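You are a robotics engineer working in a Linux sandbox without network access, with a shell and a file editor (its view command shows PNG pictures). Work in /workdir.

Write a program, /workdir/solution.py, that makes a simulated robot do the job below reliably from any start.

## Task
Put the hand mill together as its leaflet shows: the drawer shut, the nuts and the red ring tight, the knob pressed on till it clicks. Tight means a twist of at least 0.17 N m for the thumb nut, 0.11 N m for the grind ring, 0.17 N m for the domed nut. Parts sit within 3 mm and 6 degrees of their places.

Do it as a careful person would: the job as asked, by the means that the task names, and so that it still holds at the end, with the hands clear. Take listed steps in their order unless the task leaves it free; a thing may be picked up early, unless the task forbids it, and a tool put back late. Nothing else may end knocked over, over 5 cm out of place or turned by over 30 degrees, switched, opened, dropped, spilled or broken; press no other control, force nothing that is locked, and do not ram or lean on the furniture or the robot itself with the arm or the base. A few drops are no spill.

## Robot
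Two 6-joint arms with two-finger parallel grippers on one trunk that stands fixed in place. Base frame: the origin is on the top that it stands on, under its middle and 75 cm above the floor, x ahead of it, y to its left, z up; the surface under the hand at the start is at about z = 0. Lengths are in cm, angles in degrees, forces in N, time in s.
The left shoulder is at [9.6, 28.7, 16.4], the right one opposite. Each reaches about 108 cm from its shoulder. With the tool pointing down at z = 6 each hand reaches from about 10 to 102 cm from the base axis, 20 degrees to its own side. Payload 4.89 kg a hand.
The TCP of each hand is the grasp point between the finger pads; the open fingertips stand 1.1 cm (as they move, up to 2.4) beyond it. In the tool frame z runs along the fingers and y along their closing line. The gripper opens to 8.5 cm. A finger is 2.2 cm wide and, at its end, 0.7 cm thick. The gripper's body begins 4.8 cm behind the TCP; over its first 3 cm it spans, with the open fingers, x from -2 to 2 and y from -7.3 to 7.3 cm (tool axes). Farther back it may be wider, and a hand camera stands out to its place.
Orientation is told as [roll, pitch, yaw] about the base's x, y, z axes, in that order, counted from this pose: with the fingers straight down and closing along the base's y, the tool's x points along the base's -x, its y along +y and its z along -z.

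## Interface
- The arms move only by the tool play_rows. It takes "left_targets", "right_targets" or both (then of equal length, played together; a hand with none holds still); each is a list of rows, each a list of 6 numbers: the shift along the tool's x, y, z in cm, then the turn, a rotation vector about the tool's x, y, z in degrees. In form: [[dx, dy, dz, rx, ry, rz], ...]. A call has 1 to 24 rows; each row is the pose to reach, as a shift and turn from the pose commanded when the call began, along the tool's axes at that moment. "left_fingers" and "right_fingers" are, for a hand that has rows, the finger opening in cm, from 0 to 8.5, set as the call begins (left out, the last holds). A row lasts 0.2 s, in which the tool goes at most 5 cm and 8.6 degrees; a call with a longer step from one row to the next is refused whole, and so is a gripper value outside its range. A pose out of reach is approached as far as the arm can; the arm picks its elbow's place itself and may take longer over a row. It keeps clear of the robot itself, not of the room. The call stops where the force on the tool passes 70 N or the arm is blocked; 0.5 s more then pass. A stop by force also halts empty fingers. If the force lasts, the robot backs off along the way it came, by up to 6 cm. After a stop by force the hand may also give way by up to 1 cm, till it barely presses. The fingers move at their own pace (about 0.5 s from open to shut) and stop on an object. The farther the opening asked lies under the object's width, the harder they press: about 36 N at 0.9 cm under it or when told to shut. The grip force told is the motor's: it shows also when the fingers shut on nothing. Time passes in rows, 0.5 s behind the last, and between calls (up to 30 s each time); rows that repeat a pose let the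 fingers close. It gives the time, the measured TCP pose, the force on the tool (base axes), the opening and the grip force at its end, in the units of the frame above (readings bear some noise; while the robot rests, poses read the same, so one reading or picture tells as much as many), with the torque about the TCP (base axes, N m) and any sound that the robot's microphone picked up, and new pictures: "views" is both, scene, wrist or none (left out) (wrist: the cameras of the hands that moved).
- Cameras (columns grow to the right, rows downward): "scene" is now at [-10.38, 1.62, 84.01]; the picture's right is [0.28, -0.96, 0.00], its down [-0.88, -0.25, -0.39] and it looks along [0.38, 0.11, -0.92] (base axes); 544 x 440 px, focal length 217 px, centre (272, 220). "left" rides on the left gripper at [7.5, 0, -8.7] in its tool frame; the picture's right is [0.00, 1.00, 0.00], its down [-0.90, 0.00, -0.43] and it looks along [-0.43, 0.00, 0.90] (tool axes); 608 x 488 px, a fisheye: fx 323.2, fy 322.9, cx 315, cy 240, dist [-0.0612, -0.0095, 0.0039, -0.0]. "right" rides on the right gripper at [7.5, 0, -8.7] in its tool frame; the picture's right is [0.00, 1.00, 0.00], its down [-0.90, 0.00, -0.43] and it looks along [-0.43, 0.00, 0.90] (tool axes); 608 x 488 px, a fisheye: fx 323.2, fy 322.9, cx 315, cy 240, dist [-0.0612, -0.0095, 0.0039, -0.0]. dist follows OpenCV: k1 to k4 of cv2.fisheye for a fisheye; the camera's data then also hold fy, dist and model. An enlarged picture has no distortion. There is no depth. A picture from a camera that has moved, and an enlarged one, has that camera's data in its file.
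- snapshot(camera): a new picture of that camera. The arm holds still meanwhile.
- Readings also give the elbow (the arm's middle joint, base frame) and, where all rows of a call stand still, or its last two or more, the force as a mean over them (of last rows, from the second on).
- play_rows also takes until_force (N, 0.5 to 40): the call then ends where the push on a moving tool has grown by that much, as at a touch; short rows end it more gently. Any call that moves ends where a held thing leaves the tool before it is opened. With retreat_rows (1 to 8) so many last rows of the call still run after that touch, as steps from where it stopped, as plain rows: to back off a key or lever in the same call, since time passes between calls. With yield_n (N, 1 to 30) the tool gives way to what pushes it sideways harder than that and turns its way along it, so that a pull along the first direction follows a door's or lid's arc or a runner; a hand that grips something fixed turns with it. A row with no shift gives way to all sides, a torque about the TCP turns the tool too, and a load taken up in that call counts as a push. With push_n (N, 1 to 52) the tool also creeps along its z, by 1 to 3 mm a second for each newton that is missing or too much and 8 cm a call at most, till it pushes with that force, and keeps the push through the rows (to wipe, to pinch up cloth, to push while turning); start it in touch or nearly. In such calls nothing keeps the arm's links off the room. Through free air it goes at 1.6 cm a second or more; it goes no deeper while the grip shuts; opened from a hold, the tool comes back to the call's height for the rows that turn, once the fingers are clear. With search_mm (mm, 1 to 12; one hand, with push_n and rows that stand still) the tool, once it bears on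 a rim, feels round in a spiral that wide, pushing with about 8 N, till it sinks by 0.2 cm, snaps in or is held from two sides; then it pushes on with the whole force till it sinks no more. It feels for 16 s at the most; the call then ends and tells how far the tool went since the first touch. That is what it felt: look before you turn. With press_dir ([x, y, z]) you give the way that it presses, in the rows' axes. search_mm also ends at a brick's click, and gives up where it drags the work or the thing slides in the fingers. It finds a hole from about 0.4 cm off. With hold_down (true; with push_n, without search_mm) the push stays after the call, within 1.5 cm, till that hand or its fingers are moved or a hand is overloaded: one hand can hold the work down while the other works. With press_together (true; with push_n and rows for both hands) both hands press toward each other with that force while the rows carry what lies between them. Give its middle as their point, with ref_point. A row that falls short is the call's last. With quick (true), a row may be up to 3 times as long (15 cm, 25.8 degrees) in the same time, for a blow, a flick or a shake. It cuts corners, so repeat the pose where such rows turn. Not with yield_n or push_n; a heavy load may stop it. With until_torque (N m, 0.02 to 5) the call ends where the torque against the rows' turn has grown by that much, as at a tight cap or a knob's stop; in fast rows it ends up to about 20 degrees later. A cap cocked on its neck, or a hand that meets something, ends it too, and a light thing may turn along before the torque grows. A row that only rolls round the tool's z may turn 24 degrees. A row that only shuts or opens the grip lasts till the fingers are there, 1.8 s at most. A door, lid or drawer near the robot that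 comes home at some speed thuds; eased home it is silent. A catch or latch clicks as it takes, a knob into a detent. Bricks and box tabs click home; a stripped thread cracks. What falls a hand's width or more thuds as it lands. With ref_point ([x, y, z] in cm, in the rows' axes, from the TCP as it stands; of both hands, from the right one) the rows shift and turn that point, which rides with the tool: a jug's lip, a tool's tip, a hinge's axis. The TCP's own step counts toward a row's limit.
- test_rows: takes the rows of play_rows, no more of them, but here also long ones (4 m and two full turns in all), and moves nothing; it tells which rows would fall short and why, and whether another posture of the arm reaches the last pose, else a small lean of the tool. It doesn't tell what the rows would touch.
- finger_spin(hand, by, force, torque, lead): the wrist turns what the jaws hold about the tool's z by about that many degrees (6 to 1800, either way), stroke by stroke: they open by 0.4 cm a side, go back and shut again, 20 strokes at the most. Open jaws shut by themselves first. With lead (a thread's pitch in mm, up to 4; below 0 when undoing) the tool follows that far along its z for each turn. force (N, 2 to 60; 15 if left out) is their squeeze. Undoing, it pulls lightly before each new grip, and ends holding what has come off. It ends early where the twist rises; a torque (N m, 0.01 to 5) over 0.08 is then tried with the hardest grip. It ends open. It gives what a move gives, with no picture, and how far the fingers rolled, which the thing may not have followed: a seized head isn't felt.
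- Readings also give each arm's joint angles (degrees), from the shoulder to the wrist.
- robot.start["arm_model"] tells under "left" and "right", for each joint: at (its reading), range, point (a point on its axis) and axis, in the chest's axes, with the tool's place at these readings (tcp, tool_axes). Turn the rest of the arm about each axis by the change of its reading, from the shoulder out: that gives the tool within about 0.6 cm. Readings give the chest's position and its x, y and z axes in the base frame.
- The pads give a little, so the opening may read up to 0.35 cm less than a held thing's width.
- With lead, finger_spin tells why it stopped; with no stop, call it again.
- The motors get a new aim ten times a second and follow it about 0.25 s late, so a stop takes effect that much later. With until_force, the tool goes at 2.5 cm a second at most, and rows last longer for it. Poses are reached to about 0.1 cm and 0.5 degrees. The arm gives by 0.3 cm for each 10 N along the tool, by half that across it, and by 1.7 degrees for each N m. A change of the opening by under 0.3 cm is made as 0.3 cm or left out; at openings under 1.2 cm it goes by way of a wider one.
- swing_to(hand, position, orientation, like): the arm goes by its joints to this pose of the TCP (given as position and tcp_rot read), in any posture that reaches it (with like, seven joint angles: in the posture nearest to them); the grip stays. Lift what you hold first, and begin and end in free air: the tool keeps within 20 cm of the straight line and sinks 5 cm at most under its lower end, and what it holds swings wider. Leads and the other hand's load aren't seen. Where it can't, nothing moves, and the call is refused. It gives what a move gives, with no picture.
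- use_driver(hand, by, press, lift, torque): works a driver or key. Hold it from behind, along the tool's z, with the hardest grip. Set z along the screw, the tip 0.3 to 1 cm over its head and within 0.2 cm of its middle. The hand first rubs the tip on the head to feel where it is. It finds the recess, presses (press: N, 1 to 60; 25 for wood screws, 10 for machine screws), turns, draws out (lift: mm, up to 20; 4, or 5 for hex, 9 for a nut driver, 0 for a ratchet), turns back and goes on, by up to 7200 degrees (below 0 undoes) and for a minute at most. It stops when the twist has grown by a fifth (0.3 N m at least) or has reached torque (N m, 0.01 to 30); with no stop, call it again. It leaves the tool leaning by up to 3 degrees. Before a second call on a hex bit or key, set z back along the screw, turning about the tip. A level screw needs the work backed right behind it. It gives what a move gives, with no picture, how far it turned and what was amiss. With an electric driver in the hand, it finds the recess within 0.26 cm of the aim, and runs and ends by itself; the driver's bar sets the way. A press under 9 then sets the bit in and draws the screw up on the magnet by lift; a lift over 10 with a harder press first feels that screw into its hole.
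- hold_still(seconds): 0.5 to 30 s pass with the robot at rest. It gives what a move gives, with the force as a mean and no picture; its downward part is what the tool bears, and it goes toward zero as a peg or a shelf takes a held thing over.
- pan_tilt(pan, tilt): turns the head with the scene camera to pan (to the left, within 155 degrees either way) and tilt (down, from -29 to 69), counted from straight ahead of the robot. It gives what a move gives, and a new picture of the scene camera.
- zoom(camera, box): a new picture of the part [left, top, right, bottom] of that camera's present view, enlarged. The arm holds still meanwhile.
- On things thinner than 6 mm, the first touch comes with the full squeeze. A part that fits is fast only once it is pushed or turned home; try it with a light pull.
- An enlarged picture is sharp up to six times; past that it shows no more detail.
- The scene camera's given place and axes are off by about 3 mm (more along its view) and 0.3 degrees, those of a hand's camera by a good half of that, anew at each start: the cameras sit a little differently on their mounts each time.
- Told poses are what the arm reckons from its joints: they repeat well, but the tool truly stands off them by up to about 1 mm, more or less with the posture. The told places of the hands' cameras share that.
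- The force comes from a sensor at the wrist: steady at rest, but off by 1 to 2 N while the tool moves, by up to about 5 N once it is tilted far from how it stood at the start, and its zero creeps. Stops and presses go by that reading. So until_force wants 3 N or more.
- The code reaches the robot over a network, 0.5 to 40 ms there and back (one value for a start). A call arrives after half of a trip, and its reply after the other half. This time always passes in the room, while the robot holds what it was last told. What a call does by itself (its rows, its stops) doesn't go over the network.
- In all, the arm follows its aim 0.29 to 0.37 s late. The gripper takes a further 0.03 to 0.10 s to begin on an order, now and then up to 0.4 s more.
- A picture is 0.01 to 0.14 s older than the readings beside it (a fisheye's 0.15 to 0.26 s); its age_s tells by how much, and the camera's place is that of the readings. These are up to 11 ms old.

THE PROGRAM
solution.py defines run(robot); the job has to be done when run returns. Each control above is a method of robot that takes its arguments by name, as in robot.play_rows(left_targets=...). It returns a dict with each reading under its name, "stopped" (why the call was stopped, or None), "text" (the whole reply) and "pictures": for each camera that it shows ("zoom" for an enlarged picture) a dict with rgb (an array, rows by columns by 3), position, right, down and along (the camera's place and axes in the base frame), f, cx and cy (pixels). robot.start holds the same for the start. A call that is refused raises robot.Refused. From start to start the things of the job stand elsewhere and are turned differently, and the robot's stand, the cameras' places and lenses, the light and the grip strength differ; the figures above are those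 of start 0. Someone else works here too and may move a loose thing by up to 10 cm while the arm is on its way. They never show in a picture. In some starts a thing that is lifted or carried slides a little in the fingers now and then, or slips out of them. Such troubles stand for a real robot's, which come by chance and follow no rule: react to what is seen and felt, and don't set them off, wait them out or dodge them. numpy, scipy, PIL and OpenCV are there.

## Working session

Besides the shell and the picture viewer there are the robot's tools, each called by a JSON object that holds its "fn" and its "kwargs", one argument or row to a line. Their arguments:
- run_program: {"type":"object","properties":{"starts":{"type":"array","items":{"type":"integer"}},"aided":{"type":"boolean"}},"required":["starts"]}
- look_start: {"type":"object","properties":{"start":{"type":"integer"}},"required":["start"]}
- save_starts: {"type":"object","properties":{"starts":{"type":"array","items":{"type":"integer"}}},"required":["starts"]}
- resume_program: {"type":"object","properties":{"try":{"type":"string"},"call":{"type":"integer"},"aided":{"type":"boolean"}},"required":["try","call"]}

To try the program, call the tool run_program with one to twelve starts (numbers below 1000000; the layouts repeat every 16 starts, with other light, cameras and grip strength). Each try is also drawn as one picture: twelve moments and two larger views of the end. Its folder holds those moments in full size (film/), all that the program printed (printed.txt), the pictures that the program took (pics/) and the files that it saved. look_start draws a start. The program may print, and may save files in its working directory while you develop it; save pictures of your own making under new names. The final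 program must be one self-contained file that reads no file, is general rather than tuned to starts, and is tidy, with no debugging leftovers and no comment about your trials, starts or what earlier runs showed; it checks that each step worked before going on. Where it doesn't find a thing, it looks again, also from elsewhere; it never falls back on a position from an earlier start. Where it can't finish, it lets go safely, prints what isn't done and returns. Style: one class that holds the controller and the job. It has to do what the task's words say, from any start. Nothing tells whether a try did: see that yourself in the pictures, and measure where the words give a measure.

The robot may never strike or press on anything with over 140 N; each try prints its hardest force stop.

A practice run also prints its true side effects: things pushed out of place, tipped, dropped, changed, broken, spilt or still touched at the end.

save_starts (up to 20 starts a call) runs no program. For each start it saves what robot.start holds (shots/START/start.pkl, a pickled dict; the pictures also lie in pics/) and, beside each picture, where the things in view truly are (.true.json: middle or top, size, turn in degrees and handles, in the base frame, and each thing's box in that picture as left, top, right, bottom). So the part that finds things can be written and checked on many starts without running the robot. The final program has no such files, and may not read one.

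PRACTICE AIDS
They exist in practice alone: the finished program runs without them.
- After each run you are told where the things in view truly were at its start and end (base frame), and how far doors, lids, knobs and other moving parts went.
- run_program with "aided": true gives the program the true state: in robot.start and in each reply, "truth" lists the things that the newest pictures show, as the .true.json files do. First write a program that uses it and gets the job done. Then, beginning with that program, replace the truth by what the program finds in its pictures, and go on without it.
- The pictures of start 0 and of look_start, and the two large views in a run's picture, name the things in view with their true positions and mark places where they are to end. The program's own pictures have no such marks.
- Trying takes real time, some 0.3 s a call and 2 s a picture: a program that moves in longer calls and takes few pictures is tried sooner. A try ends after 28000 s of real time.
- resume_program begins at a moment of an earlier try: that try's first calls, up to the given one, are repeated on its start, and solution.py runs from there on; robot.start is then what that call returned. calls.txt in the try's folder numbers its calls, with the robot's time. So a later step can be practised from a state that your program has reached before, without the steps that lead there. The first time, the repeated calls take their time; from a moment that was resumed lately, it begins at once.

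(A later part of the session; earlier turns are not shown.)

```bash
cd /workdir && cat src/20_fit.py src/25_find.py
```

```text
    # ---------------------------------------------------------------- pictures
    def view_of(self, camera, shot):
        axes = Rotation.from_matrix(np.column_stack([shot["right"], shot["down"], shot["along"]])).as_matrix()
        told = frame(shot["position"], axes)
        view = Record(camera=camera, rgb=shot["rgb"], told=told, pose=told @ self.mount[camera], dist=shot.get("dist"),
                      f=np.array([shot["f"], shot.get("fy", shot["f"])]), centre=np.array([shot["cx"], shot["cy"]]),
                      layers={}, tool=told @ inverse(HAND_CAMERA))
        balls = np.vstack([self.body("left"), self.body("right"), BASES, MAST[:4]])
        rays = balls[:, :3] - told[:3, 3]
        lengths, corners = np.linalg.norm(rays, axis=1), sight(view, np.multiply(shot["rgb"].shape[1::-1], [[0], [0.5], [1]]))
        spans = np.degrees(np.arcsin(np.minimum((balls[:, 3] + 0.3) / lengths, 1)))
        field = angle(corners, corners[1]).max() + 5
        view.balls = balls[(lengths > balls[:, 3] + 2.2) & (angle(rays, corners[1]) < field + spans)]
        view.held = {thing.name: (thing.form, self.tool(hand) @ thing.grip, 0.15)
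                     for hand, thing in self.load.items() if thing}
        view.grey = self.table_colour(view)
        return view

    def table_colour(self, view):
        """The table's grey as this camera gives it, taken anew from each picture that shows much of the table."""
        points = grid_round((30, 8), (20, 34), 1.5)
        points = points[self.in_sight(view, points, [])]
        if len(points) > 350:
            colours = sample(view.rgb, project(view, points)[None])[0] + 1.0
            tints = np.diff(np.log(colours))
            alike = (np.abs(tints - tints[::10, None]) < 0.08).all(-1)
            self.grey[view.camera] = np.median(colours[alike[alike.sum(1).argmax()]], 0)
        return self.grey[view.camera]

    def picture(self, camera, points=None):
        """A new picture: the whole view, or enlarged round these points."""
        if points is None:
            return self.view_of(camera, self.call("snapshot", camera=camera)["pictures"][camera])
        lens = self.lens[camera]
        if camera in HANDS:
            lens.pose = self.tool(camera) @ HAND_CAMERA @ self.mount[camera]
        pixels, size = project(lens, points), np.array(lens.rgb.shape[1::-1])
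        half = np.clip(np.ptp(pixels, axis=0).max() * 0.55 + 12, 45, 210)
        middle = np.clip((pixels.min(0) + pixels.max(0)) / 2, half, size - half)
        box = [int(edge) for edge in (*(middle - half), *(middle + half))]
        return self.view_of(camera, self.call("zoom", camera=camera, box=box)["pictures"]["zoom"])

    def screens(self, *without):
        """The things that may hide others, as posed shapes."""
        return [(thing.form, thing.pose, -0.12) for name, thing in self.things.items()
                if name not in without and thing.grip is None]

    @staticmethod
    def layer(view, level):
        """The picture halved level times and smoothed, with the table's grey as its unit."""
        if level not in view.layers:
            image = view.rgb.astype(np.float32)
            for _ in range(level):
                image = cv2.resize(image, None, fx=0.5, fy=0.5, interpolation=cv2.INTER_AREA)
            view.layers[level] = cv2.GaussianBlur(image, (0, 0), 0.8) / view.grey.astype(np.float32)
        return view.layers[level]

    @staticmethod
    def unscreened(eye, points, balls, screens):
        """Which points have none of these balls and posed shapes between them and the eye."""
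        middle = points.mean(0)
        size = np.linalg.norm(points - middle, axis=1).max()
        seen = ~behind(balls[covers(balls, middle[None], eye, size + 0.1)[0]], points, eye, 0.1)
        for form, pose, margin in screens:
            near = seen & behind(np.append(carry(pose, form.middle), form.size)[None], points, eye, max(margin, 0))
            if near.any():
                seen[near] = ~hidden(form, pose, points[near], eye, margin)
        return seen

    def in_sight(self, view, points, screens):
        """Which points the picture shows."""
        eye, pixels = view.pose[:3, 3], project(view, points)
        seen = ((pixels > 2) & (pixels < np.array(view.rgb.shape[1::-1]) - 2)).all(-1)
        seen &= unit(points - eye) @ view.pose[:3, 2] > 0.6
        if seen.any():
            seen[seen] = self.unscreened(eye, points[seen], view.balls, screens)
        return seen

    # ---------------------------------------------------------------- fitting shapes to edges
    def outline(self, form, pose, view, screens=()):
        """Points of the shape's edges that the view shows, and the step along the edge at each."""
        rows = form.edges
        toward = carry(inverse(pose), view.pose[:3, 3]) - rows[:, :3]
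        one, two = dot(toward, rows[:, 6:9]) > 0, dot(toward, rows[:, 9:12]) > 0
        rows = rows[(one != two) | (one & (rows[:, 12] > 0))]
        points = carry(pose, rows[:, :3])
        own = [(form, pose, -0.015)] * (len(form.solids) > 1)
        seen = self.in_sight(view, points, [*own, *screens, *(held for held in view.held.values() if held[0] is not form)])
        return points[seen], rows[seen, 3:6] @ pose[:3, :3].T

    def edge_equations(self, form, pose, view, reach, screens, pivot):
        """For each edge point: how a shift and a turn of the shape move it across the edge in the picture,
        how far off the picture's edge lies (both in cm), how clear that edge is, and the length it stands for."""
        points, steps = self.outline(form, pose, view, screens)
        if len(points) < 4:
            return np.zeros((0, 6)), np.zeros(0), np.zeros(0), np.zeros(0)
        pixels = project(view, points)
        moves = np.stack([project(view, points + 0.01 * axis) - pixels for axis in (X, Y, Z)], -1) / 0.01
        along = np.einsum("nij,nj->ni", moves, steps)
        across = unit(along[:, ::-1] * [1, -1])
        slopes = np.einsum("ni,nij->nj", across, moves)
        scale = np.linalg.norm(slopes, axis=1) + 1e-6
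        level = int(np.clip(np.log2(reach * np.median(scale) / 4), 0, 3))
        span = max(reach * np.median(scale) / 2 ** level, 2.0)
        offsets = np.arange(-np.ceil(span) - 2, np.ceil(span) + 2.1, 0.5)
        lines = pixels[:, None] / 2 ** level + offsets[:, None] * across[:, None]
        side = 1.5 * across[:, None, ::-1] * [1, -1]
        values = sum(sample(self.layer(view, level), lines + k * side) for k in (-1, 0, 1)) / 3
        strength = np.linalg.norm(values[:, 3:] - values[:, :-3], axis=-1)
        before, here, after = strength[:, :-2], strength[:, 1:-1], strength[:, 2:]
        places = offsets[1:-4] + 0.75 + 0.25 * (after - before) / np.maximum(2 * here - before - after, 1e-6)
        contrast = here / (values[:, 2:-3].mean(-1) + 0.3)
        clear = (here >= before) * (here > after) * contrast ** 2 / (contrast ** 2 + 0.08 ** 2)
        best = np.arange(len(points)), (clear * np.sqrt(contrast) * np.exp(-np.minimum(places / span, 9) ** 2)).argmax(1)
        slopes /= scale[:, None]
        return (np.hstack([slopes, np.radians(np.cross(points - pivot, slopes))]),
                np.clip(places[best], -99, 99) * 2 ** level / scale, clear[best], np.linalg.norm(along, axis=1) / scale)

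    def fit(self, form, pose, views, give, reaches, screens=(), axes=np.eye(3), about=(0, 0, 0), mount_give=(0,) * 6):
        """Draws the pose to the edges in the views. give: how freely it may shift along the axes and turn about
        them, round its point about; mount_give: the same for the camera on its mount.
        Returns the pose and the share of its edges that are seen there."""
        basis, mount = np.kron(np.eye(2), axes) * give, np.diag(mount_give)
        total, share = np.zeros(12), 0.0
        for reach in reaches:
            parts, pivot = [], carry(pose, about)
            for view in views:
                slopes, *rest = self.edge_equations(form, pose, view, reach, screens, pivot)
                lever = np.radians(np.cross(pivot - view.pose[:3, 3], slopes[:, :3]))
                camera = -np.hstack([slopes[:, :3], slopes[:, 3:] + lever]) @ np.kron(np.eye(2), view.pose[:3, :3])
                parts.append([np.hstack([slopes @ basis, camera @ mount]), *rest])
            slopes, gaps, clear, lengths = (np.concatenate(p) for p in zip(*parts))
            if len(gaps) < 8:
                return pose, 0.0
            step = np.zeros(12)
            for width in (1.0, 0.5, 0.3):
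                near = 1 / (1 + ((gaps - slopes @ step) / (width * reach)) ** 2) ** 2
                weights = clear * near * np.sqrt(lengths) / (0.5 * reach) ** 2
                step = np.linalg.solve((slopes.T * weights) @ slopes + np.eye(12), slopes.T @ (weights * gaps) - total)
            share = (clear * lengths) @ (np.abs(gaps - slopes @ step) < 0.6 * reach) / lengths.sum()
            total += step
            move, slip = basis @ step[:6], mount @ step[6:]
            pose = shifted(turned(pose, move[3:], pivot), move[:3])
            for view in views:
                view.pose = view.pose @ frame(slip[:3], slip[3:])
        return pose, share

    # ---------------------------------------------------------------- close looks
    def vantage(self, points, near, without=(), others=(), hands=HANDS):
        """A hand and a pose from which its camera sees the points well, and not as the other views do; or None."""
        target, obstacles = (points.min(0) + points.max(0)) / 2, self.obstacles()
        options, points = [], thinned(points, 30)[0]
        for hand in hands:
            poses, costs = [], []
            for yaw, lean, more in itertools.product(range(0, 360, 20), (0, -14, 14, -28), (0, 5, 11, 19)):
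                poses.append(looking_at(target, near + more, yaw, lean))
                way = target - carry(poses[-1], HAND_CAMERA[:3, 3])
                costs.append(more / 12 + abs(lean) / 40 + 0.3 * self.is_parked(hand) + max(target[1] * MIRROR[hand][1], 0) / 80
                             + sum(max(42 - angle(way, target - view.pose[:3, 3]), 0) / 10 for view in others))
            joints = joints_for(hand, poses)
            costs += np.abs(joints - self.joints(hand)).max(1) / 250 + strain(joints)
            options += [(cost, hand, pose, row) for cost, pose, row in zip(costs, poses, joints) if np.isfinite(cost)]
        best, lowest = None, np.inf
        for cost, hand, pose, joints in sorted(options, key=lambda option: option[0]):
            if cost >= lowest:
                break
            other = self.parked(OTHER[hand])[1]
            if self.room(hand, joints[None], 8.5, obstacles, None, other)[0] > 1.5:
                balls = np.vstack([arm_at(hand, joints)[1], other, BASES, MAST[:4]])
                cost += 5 * (1 - self.unscreened(carry(pose, HAND_CAMERA[:3, 3]), points, balls, self.screens(*without)).mean())
                if cost < lowest:
                    best, lowest = (hand, pose), cost
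        return best

    def look(self, points, near, without=(), others=(), hands=HANDS):
        """An enlarged picture of the points by one of the hands, or None if neither gets there."""
        while hands and (found := self.vantage(points, near, without, others, hands)):
            hand, pose = found
            self.park(OTHER[hand])
            if self.travel(hand, pose, 8.5, needed=False):
                return self.picture(hand, points)
            hands = set(hands) - {hand}
        return None

    def calibrate(self, hand):
        """Finds how the hand's camera sits on its mount, and which way the case faces, from views all round it."""
        case, views, fits = self.things["case"], [], []
        self.park(OTHER[hand])
        for yaw, lean in ((-140, -18), (-70, 5), (0, -25), (70, 0), (140, -18)):
            for far, less, turn in itertools.product((24, 31, 38), (1, 0.4, -0.3), (0, 20, -20)):
                pose = looking_at(carry(case.pose, DECK * Z), far, yaw + turn, lean * less)
                room = self.room(hand, joints_for(hand, [pose]), 8.5, self.obstacles(), None, self.body(OTHER[hand]))[0]
                if room > 1.5 and self.travel(hand, pose, 8.5, needed=False):
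                    views.append(self.picture(hand, carry(case.pose, case.form.corners)))
                    break
        if len(views) < 3:
            raise RuntimeError(f"the {hand} hand does not get round the case")
        give, screens = (1, 1, 0.03, 0.05, 0.05, 3), self.screens("case")
        for quarter in range(0, 360, 90):
            copies = [Record(**vars(view)) for view in views]
            pose, _ = self.fit(case.form, case.pose @ frame(turn=quarter * Z), copies, give, (1.3, 0.9, 0.6, 0.4), screens)
            pose, share = self.fit(case.form, flat(pose), copies, give, (0.4, 0.3, 0.2, 0.15, 0.1, 0.08, 0.06), screens,
                                   mount_give=(0.2, 0.2, 0.2, 0.25, 0.25, 0.25))
            fits.append((self.agreement(case.form, pose, copies, screens, 0)[0], share, pose, copies))
        self.say("quarters", np.array([one[:2] for one in fits]).T.flatten())
        _, share, pose, views = max(fits, key=lambda one: one[0])
        self.trace("calibrated", case, views, pose, share)
        if share < 0.35:
            raise RuntimeError(f"the {hand} camera could not be checked on the case")
        self.mount[hand] = inverse(views[0].told) @ views[0].pose
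        self.move_case(pose)

    def move_case(self, pose):
        """Notes the case's pose, and with it those of the parts on it."""
        change = pose @ inverse(self.things["case"].pose)
        for thing in self.things.values():
            if thing.fitted or thing.name == "case":
                thing.pose = change @ thing.pose


    # ---------------------------------------------------------------- finding things
    def paint_maps(self, view):
        """How much the pixels of the halved picture look like each paint. Grey ones have to stand out as well."""
        if "paints" not in view.layers:
            image = cv2.resize(view.rgb, None, fx=0.5, fy=0.5, interpolation=cv2.INTER_AREA)
            logs = np.log((image + 2.0) / (view.grey + 2)).astype(np.float32)
            colours = np.dstack([-np.diff(logs), logs.mean(-1)])
            window = int(np.clip(2 * view.f[0] / view.pose[2, 3], 4, 90)) * 2 + 1
            change = logs - np.log((cv2.medianBlur(image, window) + 2.0) / (view.grey + 2))
            fine = cv2.GaussianBlur(np.log(view.rgb.mean(-1, dtype=np.float32) + 2), (0, 0), max(window / 70, 0.7))
            specks = cv2.morphologyEx(fine, cv2.MORPH_TOPHAT, np.ones((window // 6 * 2 + 1,) * 2))
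            specks = cv2.GaussianBlur(np.clip(specks - 0.05, 0, 0.4), (0, 0), window / 14)[::2, ::2]
            marks = {"steel": ramp(specks, 0, 0.08), "ivory": ramp(specks, 0, 0.08), "white": ramp(change[..., 2], 0.1, 0.4),
                     "black": ramp(-change.mean(-1), 0.05, 0.25)}
            maps = [np.exp(-0.5 * (((colours - row[:3]) / row[3:]) ** 2).sum(-1)) * marks.get(paint, 1)
                    for paint, row in PAINTS.items()]
            view.layers["paints"] = np.array([cv2.GaussianBlur(one, (0, 0), 0.8) for one in maps], np.float16)
        return view.layers["paints"]

    def open_map(self, view, name):
        """Which pixels of the halved picture show neither the robot nor a known thing, the board apart."""
        size = self.paint_maps(view).shape[:0:-1]
        pixels = np.stack(np.meshgrid(*(np.arange(3, 2 * length, 6) for length in size)), -1)
        points, eye = at_height(view, pixels, 0).reshape(-1, 3), view.pose[:3, 3]
        if "robot" not in view.layers:
            view.layers["robot"] = ~behind(view.balls, points, eye, 0.3) & (unit(points - eye) @ view.pose[:3, 2] > 0.6)
        screens = [(form, pose, 0.5) for form, pose, _ in [*self.screens(name, "board"), *view.held.values()]]
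        shown = view.layers["robot"] & self.unscreened(eye, points, view.balls[:0], screens)
        return np.pad(cv2.resize(shown.reshape(pixels.shape[:2]).astype(np.uint8), size), 1)

    def resemblance(self, probes, poses, views, masks, picks=slice(None)):
        """For each pose: how much better the colours suit the thing on it than round it."""
        points, normals, paints, on = (rows[picks] for rows in vars(probes).values())
        sums = np.zeros((2, len(poses), len(points)))
        for view, mask in zip(views, masks):
            toward = view.pose[:3, 3] - poses[:, :3, 3]
            near = np.flatnonzero(unit(toward) @ view.pose[:3, 2] < -0.4)
            turns, toward = poses[near, :3, :3], toward[near]
            pixels = project(view, points @ turns.transpose(0, 2, 1) + poses[near, None, :3, 3]) / 2
            u, v = np.clip(pixels + 1, 0, np.array(mask.shape[::-1]) - 1).astype(int).transpose(2, 0, 1)
            sharp = np.minimum(view.f[0] / np.linalg.norm(toward, axis=1, keepdims=True) / 8, 1)
            weights = mask[v, u] * ramp((unit(toward)[:, None] @ turns)[:, 0] @ normals.T, -0.1, 0.3) * sharp
            sums[0, near] += weights * np.pad(self.paint_maps(view), ((0, 0), (1, 1), (1, 1)))[paints, v, u]
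            sums[1, near] += weights
        inside, outside = (sums[0][:, part].sum(1) / (sums[1][:, part].sum(1) + 0.2 * part.sum() + 1e-6) for part in (on, ~on))
        return inside - outside

    def support(self, points, margin=0.0):
        """The height of what these points lie over: the board, grown by the margin, or the table."""
        if "board" not in self.things:
            return np.zeros(np.shape(points)[:-1])
        local = carry(inverse(self.things["board"].pose), points)
        return BOARD_TOP * (np.abs(local[..., :2]) < SHAPES["board"].corners.max(0)[:2] + margin).all(-1)

    def likelihood(self, places):
        """Places behind the leaflets' row or toward the neighbour's work count for less."""
        if "leaflet" not in self.things:
            return 1.0
        return 0.55 ** np.add(places[:, 0] > self.foot() + 1, places[:, 1] < self.right_edge, dtype=float)

    def guesses(self, name, views, places):
        """The poses on these places that suit the colours best, with their scores."""
        kind = kind_of(name)
        tilt, size = tilts_of(kind)[0], SHAPES[kind].size
        probes, masks = probes_of(kind, tilt), [self.open_map(view, name) for view in views]
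        places = places + np.outer(self.support(places) * (size < 8), Z)
        places = places[self.unscreened(1000 * Z, places + 0.5 * Z, MAST[:1], self.screens(name))]
        yaws = [0] if kind == "leaflet" or kind in BANDS and not any(tilt) else range(0, 360, 12)

        def lying(yaw):
            return resting(kind, tilt, yaw) + np.pad(places[:, :, None], ((0, 0), (0, 1), (3, 0)))
        central = np.argsort(np.linalg.norm(carry(resting(kind, tilt), probes.points)[:, :2], axis=1) + 99 * ~probes.on)[:8]
        rough = self.resemblance(probes, lying(0), views, masks, central)
        places = places[np.argsort(-rough * self.likelihood(places))[:4000 // len(yaws) + 500]]
        poses = np.vstack([lying(yaw) for yaw in yaws])
        middles, found = np.tile(places, (len(yaws), 1)), []
        scores = self.resemblance(probes, poses, views, masks) * self.likelihood(middles)
        while len(found) < 8 and scores.max() > max([0.03, *(0.3 * score for score, _ in found)]):
            best = scores.argmax()
            found.append((scores[best], poses[best]))
            scores[np.linalg.norm(middles - middles[best], axis=1) < size + 0.5] = 0
        return found

    def agreement(self, form, pose, views, screens, blur, shifts=np.zeros((1, 3))):
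        """For each shift of the pose: how much of the shape's outline runs along edges in the views."""
        total = np.zeros(len(shifts))
        for view in views:
            points, steps = self.outline(form, pose, view, screens)
            if len(points) < 4:
                continue
            moves = (project(view, points[0] + 0.01 * np.eye(3)) - project(view, points[0])) / 0.01
            scale = np.linalg.norm(moves) / 2 ** 0.5
            level = int(scale > 25)
            key = "edges", level, max(round(blur * scale / 2 ** level), 0.6)
            if key not in view.layers:
                image = self.layer(view, level)
                slope = (cv2.Sobel(image, -1, 1, 0) + 1j * cv2.Sobel(image, -1, 0, 1)) / (image.mean(-1, keepdims=True) + 0.3)
                grain = (slope ** 2).sum(-1) / ((np.abs(slope) ** 2).sum(-1) + 0.2 ** 2)
                view.layers[key] = cv2.GaussianBlur(np.dstack([grain.real, grain.imag]), (0, 0), key[2])
            pixels = project(view, points)
            along = (project(view, points + steps) - pixels) @ [1, 1j] / scale
            across = -along ** 2 / (np.abs(along) + 1e-9)
            grain = sample(view.layers[key], (pixels + (shifts @ moves)[:, None]) / 2 ** level)
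            total += grain[..., 0] @ across.real + grain[..., 1] @ across.imag - 0.15 * np.abs(along).sum()
        return total / len(views) / (2 * np.pi * form.size)

    def candidates(self, name, views, middles, span):
        """Poses within the span of the middles where the thing may lie, the likeliest first."""
        kind, ranked = kind_of(name), []
        form, middles = SHAPES[kind], np.array(middles)
        places = grid_round((middles.min(0) + middles.max(0)) / 2, np.ptp(middles, axis=0) / 2 + span,
                            np.clip(form.size / 5, 0.4, 1))
        reaches = np.multiply((1, 0.6, 0.4, 0.3), np.interp(form.size, (2.5, 4.5, 11), (0.7, 1.3, 2)))
        for score, pose in self.guesses(name, views, places):
            give = (1, 1, 0.02, 0.1, 0.1, 0 if kind in BANDS and form.size < 5 else 8)
            pose, share = self.fit(form, pose, views, give, reaches, self.screens(name), about=form.middle)
            ranked.append((share * score ** 0.5, pose))
        self.say("candidates", name, *[f"{show(pose)} {rank:.2f}" for rank, pose in sorted(ranked, key=lambda one: -one[0])[:4]])
        return [pose for _, pose in sorted(ranked, key=lambda one: -one[0])]

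    def postures(self, kind, guess):
        """The ways in which a thing may lie at the guess, and whether its tilt is loose in each."""
        place = carry(guess, SHAPES[kind].middle)
        if kind == "spindle" and tilt_of(guess) < 10:
            return [(guess, False)]
        postures = []
        for tilt, height in itertools.product(tilts_of(kind), {float(self.support(place, margin)) for margin in (-1.5, 1.0)}):
            loose = np.linalg.norm(tilt) % 180 > 1 or kind == "crank" and any(tilt)
            yaws = (range(0, 360, 22 if loose else 360) if kind in BANDS and kind != "spindle" else
                    yaw_of(guess) + np.add.outer(np.arange(0, 360, 90), (-5, -2, 0, 2, 5)).flatten())
            postures += [(resting(kind, tilt, yaw, (*place[:2], height)), loose) for yaw in yaws]
        return postures

    def recognise(self, name, views, guess):
        """How the thing near the guess lies, from close views: its pose, the agreement of its edges,
        and its lead over any other way to lie."""
        kind, screens, starts, found = kind_of(name), self.screens(name), {False: [], True: []}, []
        form = SHAPES[kind]
        for pose, loose in self.postures(kind, guess):
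            shifts = np.vstack([grid_round((0, 0), 1.2 + form.size / 9, 0.12) + up * Z for up in (0, 0.25)[:1 + loose]])
            scores = self.agreement(form, pose, views, screens, 0.06, shifts)
            starts[loose].append((scores.max(), shifted(pose, shifts[scores.argmax()])))
        for loose, count in ((False, 5), (True, 8)):
            spin = 0 if kind in BANDS and not loose else 5
            give = (0.3, 0.3, 0.3, 10, 10, spin) if loose else (0.3, 0.3, 0.02, 0.1, 0.1, spin)
            for _, pose in sorted(starts[loose], key=lambda one: -one[0])[:count]:
                pose, _ = self.fit(form, pose, views, give, (0.2, 0.15, 0.1, 0.1, 0.07, 0.06), screens, about=form.middle)
                score = self.agreement(form, pose, views, screens, 0)[0]
                found.append((score * (0.88 if loose else 1), tidied(kind, pose)))
        score, pose = max(found, key=lambda one: one[0])
        axis = 0 if kind in ("drawer", "crank") else 2
        rivals = [other for other, rival in found if angle(rival[:3, axis], pose[:3, axis]) > 20]
        colour = self.resemblance(probes_of(kind, tilts_of(kind)[0]), pose[None], views, [self.open_map(v, name) for v in views])
        return Record(pose=pose, score=score / CLARITY[name], lead=1 - max(rivals, default=0) / max(score, 0.01), colour=colour[0])
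```

```bash
cd /workdir && cat src/30_survey.py src/40_grip.py
```

```text
    # ---------------------------------------------------------------- the survey of the table
    def foot(self):
        """The x at which the leaflet stands on the table."""
        leaflet = self.things["leaflet"]
        return carry(leaflet.pose, leaflet.form.corners)[:, 0].min()

    def fence(self):
        """Walls to keep off: the room's, the row in which the leaflets stand, and a lid over the neighbour's work.
        The last two give way where a part has been seen."""
        foot = self.foot()
        places = np.array([carry(thing.pose, thing.form.middle) for name, thing in self.things.items() if name != "leaflet"])
        self.right_edge = min(self.right_edge, self.things["board"].pose[1, 3] - 17, places[:, 1].min() - 6.5)
        ys = np.arange(-70.0, 110)
        ys = ys[(np.abs(ys - self.things["leaflet"].pose[1, 3]) > 21)
                & (np.abs(ys - places[places[:, 0] > foot - 3, 1:2]) > 11).all(0)]
        self.walls = np.array([(foot + 0.55 * z, y, z) for y in ys for z in range(28)]
                              + [(foot + 20, y, z) for y in range(-60, 100, 3) for z in range(0, 90, 3)]
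                              + [(x, -54, z) for x in range(-20, 80, 3) for z in range(0, 90, 3)]
                              + [(foot - back, self.right_edge - y, 12.5) for back in range(5, 36) for y in range(14)])

    def overview(self, pan, tilt):
        """Whole pictures of the head and of both parked hands."""
        for hand in HANDS:
            self.park(hand)
        self.lens["scene"] = self.view_of("scene", self.call("pan_tilt", pan=pan, tilt=tilt)["pictures"]["scene"])
        return [self.lens["scene"], *(self.picture(hand) for hand in HANDS)]

    def find_workplace(self):
        """Finds the case, the board and the leaflet, and checks both hands' cameras on the case."""
        views, wanted = [], {"case", "board", "leaflet"}
        for pan, tilt in ((15, 66), (40, 55), (-10, 55)):
            views += self.overview(pan, tilt)
            self.things = {}
            for name, middle, span in (("case", (32, 15), (34, 45)), ("board", (32, 0), (34, 45)), ("leaflet", (62, 15), (18, 30))):
                if poses := self.candidates(name, views, [middle], span):
                    self.things[name] = new_thing(name, poses[0])
                    self.trace("wide", self.things[name], views, poses[0], 0)
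            if wanted <= set(self.things):
                self.fence()
                for hand in HANDS:
                    self.calibrate(hand)
                return
        raise RuntimeError(f"not found: {', '.join(wanted - set(self.things))}")

    def inspect(self, name, guess):
        """Looks at the guess closely from two sides, and from more while it is in doubt how the thing lies."""
        form, views, found = SHAPES[kind_of(name)], [], None
        while len(views) < 4 and (len(views) < 2 or found.score > 0.6 and found.lead < 0.12):
            view = self.look(carry(guess, form.corners), 21 + form.size, [name], views, [v.camera for v in views[:1]] or HANDS)
            if view is None:
                break
            views.append(view)
            if len(views) > 1:
                found = self.recognise(name, views, guess)
                self.judge(name, views, guess, found)
        return found

    def find(self, name, guesses):
        """Inspects the guesses till one of them clearly is the thing, or takes the best that is good enough."""
        best = None
        for guess in guesses[:4]:
            found = self.inspect(name, guess)
            if found and found.score > (best.score if best else 0.65) and found.colour > 0.02:
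                best = found
                if best.score > 0.9:
                    break
        if best:
            self.things[name] = new_thing(name, best.pose)
            self.fence()

    def spindle_stands(self, views):
        """Where the spindle may stand in the board, the likelier first. That also tells which way the board lies."""
        board = self.things["board"]
        pose, _ = self.fit(board.form, board.pose, views, (1, 1, 0.02, 0.05, 0.05, 3), (1.2, 0.8, 0.5, 0.3, 0.2), self.screens("board"))
        poses = [flat(pose), flat(pose) @ frame(turn=180 * Z)]
        scores = [self.agreement(SHAPES["spindle"], pose @ SPINDLE_STAND, views, self.screens("spindle"), 0.1,
                                 grid_round((0, 0), 0.5, 0.1)).max() for pose in poses]
        self.say("stands", show(pose), np.array(scores))
        board.pose = poses[np.argmax(scores)]
        return [board.pose @ SPINDLE_STAND]

    def search(self, names, middles):
        """Looks over the table round the middles for those parts that are not known, if need be from two sides."""
        span, others = (14.5, 16), [[self.lens["scene"]] for _ in middles]
        for _ in range(2):
            if set(names) <= set(self.things):
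                return
            views = []
            for middle, earlier in zip(middles, others):
                if view := self.look(grid_round(middle, span, 4.8) + Z, 36, others=earlier):
                    views.append(view)
                    earlier[:] = [view]
            self.keep("tiles", views)
            for name in names:
                if name == "spindle" and name not in self.things:
                    self.find(name, self.spindle_stands(views))
                if name not in self.things:
                    self.find(name, self.candidates(name, views, middles, np.add(span, 4)))

    def search_table(self):
        """Searches the whole workplace for all parts that are not known."""
        corner = np.array([self.foot(), self.things["board"].pose[1, 3]])
        self.search(CLARITY, corner + [(-37.5, -9), (-8.5, -9), (-8.5, 22.5), (-8.5, 54), (-37.5, 54), (-37.5, 22.5)])

    def forget(self, thing):
        """Notes that a thing is no longer sure to be where it was."""
        self.last_seen[thing.name] = thing.pose[:2, 3]
        if thing.name != "case":
            del self.things[thing.name]

    def located(self, name):
        """The part; if it is not known, it is searched for, first where it was last seen."""
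        if name not in self.things and name in self.last_seen:
            self.search([name], [self.last_seen[name]])
        if name not in self.things:
            self.search_table()
        if name not in self.things:
            raise RuntimeError(f"the {name} is nowhere to be seen")
        return self.things[name]
    # ---------------------------------------------------------------- taking hold
    def station(self, hand, poses, width, opening, obstacles, limit):
        """The best of these tool poses to come straight down to, and its cost if that is under the limit."""
        joints = joints_for(hand, poses)
        costs = np.nan_to_num(strain(joints) + np.abs(joints[:, 5] - self.joints(hand)[5]) / 900, nan=np.inf)
        order = [k for k in np.argsort(costs) if costs[k] < limit]
        shut = frame((0, 0, fingertip(width) - fingertip(opening)))
        best, other = None, self.parked(OTHER[hand])[1]
        for k, room in zip(order, self.room(hand, joints_for(hand, poses[order] @ shut), opening, obstacles, None, other)):
            if room > 0.11 and costs[k] < limit:
                above = [shifted(poses[k], up * Z) for up in (0.6, 1.3, 2.2, 3.5, 5, 6.5, 8, 10, 12.5)]
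                room = self.room(hand, joints_for(hand, above), opening, obstacles, None, other).min()
                cost = costs[k] + 4 * max(0.45 - room, 0)
                if room > 0.11 and cost < limit:
                    best, limit = poses[k], cost
        return best, limit

    def plan(self, thing, goals, steepest=180, hands=HANDS):
        """A grip that serves both to take the thing and to set it down at one of the goals, or None."""
        starts, options = thing.pose @ likenesses(thing.kind), []
        for grip in grips_of(thing.kind):
            if abs(grip.lean) <= steepest:
                ends = [(poses @ grip.pose) for poses in (starts, goals)]
                ends = [poses[(poses[:, 2, 2] < -0.45)] for poses in ends]
                ends = [poses[(placed(poses, gripper_balls(round(grip.width, 1))[::3]) @ [0, 0, 1, -1]).min(1) > 0.1]
                        for poses in ends]
                if all(len(poses) for poses in ends):
                    options.append((grip.cost + sum(angle(poses[:, :3, 2], -Z).min() for poses in ends) / 70, grip, ends))
        here, there = self.obstacles(), self.obstacles([thing.name])
        best, lowest = None, np.inf
        for cost, grip, ends in sorted(options, key=lambda option: option[0]):
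            for hand, play in itertools.product(hands, (1.5, 0.7)):
                base = cost + (play < 1) * 0.7 + max(thing.pose[1, 3] * MIRROR[hand][1], 0) / 80
                if base < lowest:
                    opening = min(grip.width + play, 8.5)
                    put, put_cost = self.station(hand, ends[1], grip.width, min(grip.width + 0.7, 8.5), there, lowest - base)
                    if put is not None:
                        take, take_cost = self.station(hand, ends[0], grip.width, opening, here, lowest - base - put_cost)
                        if take is not None:
                            lowest = base + put_cost + take_cost
                            best = Record(hand=hand, grip=grip, take=take, put=put, opening=opening)
            if cost > lowest - 0.4:
                break
        return best

    def take(self, thing, plan):
        """Picks the thing up after a last look at it."""
        hand, grip = plan.hand, plan.grip
        self.park(OTHER[hand])
        self.travel(hand, shifted(plan.take, 6.5 * Z), plan.opening)
        view = self.picture(hand, carry(thing.pose, thing.form.corners))
        give = (0.3, 0.3, 0.02, 0.1, 0.1, 0 if thing.kind in BANDS else 2)
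        pose, share = self.fit(thing.form, thing.pose, [view], give, (0.3, 0.15, 0.08, 0.06), self.screens(thing.name))
        self.trace("last look", thing, [view], pose, share)
        goal, thing.pose = pose @ inverse(thing.pose) @ plan.take, pose
        trouble = "is not where it was"
        if share > 0.25:
            self.glide(hand, shifted(goal, (min(thing.form.size, 2.0) + 1.0) * Z), 2.0)
            trouble = "was met too early"
            if not (self.glide(hand, goal, 0.4, until_force=9) and gap(self.tool(hand), goal)[0] > 0.25):
                self.set_fingers(hand, 0)
                trouble = "was missed" if abs(self.opening(hand) - grip.width + 0.05) > min(0.35, grip.width / 2) else None
        if trouble:
            self.forget(thing)
            raise RuntimeError(f"the {thing.name} {trouble}")
        thing.grip, thing.pinch, thing.width, thing.home = inverse(grip.pose), grip.point, grip.width, self.aim[hand]
        thing.grip[:3, 3] += (carry(inverse(self.tool(hand)) @ goal, carry(thing.grip, grip.point))
                              - carry(thing.grip, grip.point)) * [1, 0, 1]
        self.load[hand], thing.fitted = thing, False
        if self.nudge(hand, 1.5 * Z, 0.5) or self.nudge(hand, 5 * Z, 1.5):
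            raise RuntimeError(f"the {thing.name} did not come up")
        self.check_hold(hand)

    def holds(self, hand):
        return self.load[hand] is not None and self.opening(hand) > self.load[hand].width / 2

    def check_hold(self, hand):
        """Looks how the thing sits in the fingers."""
        thing = self.load[hand]
        view = self.picture(hand, carry(self.tool(hand) @ thing.grip, thing.form.corners))
        give = (0.2, 0.02, 0.05, 0.1, 0.3 if thing.form.size < 2 else 2, 0 if thing.kind in BANDS else 0.5)
        if thing.kind == "case":
            give = (0.2, 0.2, 0.2, 3, 3, 3)
        pose, share = self.fit(thing.form, view.tool @ thing.grip, [view], give, (0.3, 0.2, 0.1, 0.06, 0.05),
                               axes=view.tool[:3, :3], about=thing.pinch)
        self.trace("in hand", thing, [view], pose, share, view.tool @ thing.grip, view.tool)
        if share < 0.2 or not self.holds(hand):
            raise RuntimeError(f"the {thing.name} has slipped")
        thing.grip = inverse(view.tool) @ pose

    def let_go(self, hand, play=0.7):
        thing = self.load[hand]
        thing.pose, thing.grip, self.load[hand] = self.tool(hand) @ thing.grip, None, None
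        self.set_fingers(hand, self.opening(hand) + play)

    def set_down(self, hand, pose):
        """Brings the tool to the pose, lets its load touch the table, lets go and draws back."""
        self.travel(hand, shifted(pose, 1.5 * Z))
        self.glide(hand, shifted(pose, -0.5 * Z), 0.2, until_force=4)
        self.let_go(hand)
        self.nudge(hand, 6 * Z, 1.5)

    # ---------------------------------------------------------------- setting parts upright
    def clearance(self, points, without):
        """How far these points of the table are from anything that stands on it."""
        others = self.obstacles(without).data
        others = np.vstack([others[others[:, 2] < 15], MAST[0, :3] + 6 * heading(np.arange(0, 360, 20))])
        return cKDTree(others[:, :2]).query(points[..., :2])[0]

    def work_places(self, step):
        """Points of the table within easy reach, clear of the arms' shoulders."""
        places = grid_round((self.foot() - 18, self.things["board"].pose[1, 3] + 18), (18, 32), step)
        return places[(np.linalg.norm(places[:, None, :2] - BASES[:, :2], axis=-1).min(1) > 30) & (places[:, 0] > 15)]

    def plan_turn(self, thing):
        """A plan that sets a tilted part upright on a free place, or else on its side as a step toward that."""
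        if thing.kind not in BANDS:
            return None
        places = self.work_places(2.0)
        costs = (np.linalg.norm(places - thing.pose[:3, 3], axis=1) / 8 + np.abs(places[:, 0] - 35) / 8
                 - np.minimum(self.clearance(places, [thing.name]) - thing.form.size, 6))
        for tilt, place in itertools.product((0, 90)[:1 + (tilt_of(thing.pose) > 115)], places[np.argsort(costs)[:25:8]]):
            goals = np.array([resting(thing.kind, tilt * X, yaw, place) for yaw in range(0, 360, 15)])
            if plan := self.plan(thing, np.vstack([goals, goals @ frame(turn=180 * Z)]) if tilt else goals):
                return plan
        return None

    def ready(self, name):
        """The part, found and lying the right way up. The spindle is taken however it lies."""
        for _ in range(5):
            thing = self.located(name)
            if tilt_of(thing.pose) < 5 or name == "spindle":
                return thing
            plan = self.plan_turn(thing)
            if plan is None:
                raise RuntimeError(f"the {name} cannot be set upright")
            self.say("turn over", name, plan.hand, plan.grip.lean, show(plan.take), show(plan.put))
            self.take(thing, plan)
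            self.set_down(plan.hand, plan.put)
            self.forget(thing)
            self.find(name, [thing.pose])
        raise RuntimeError(f"the {name} does not stay upright")
```

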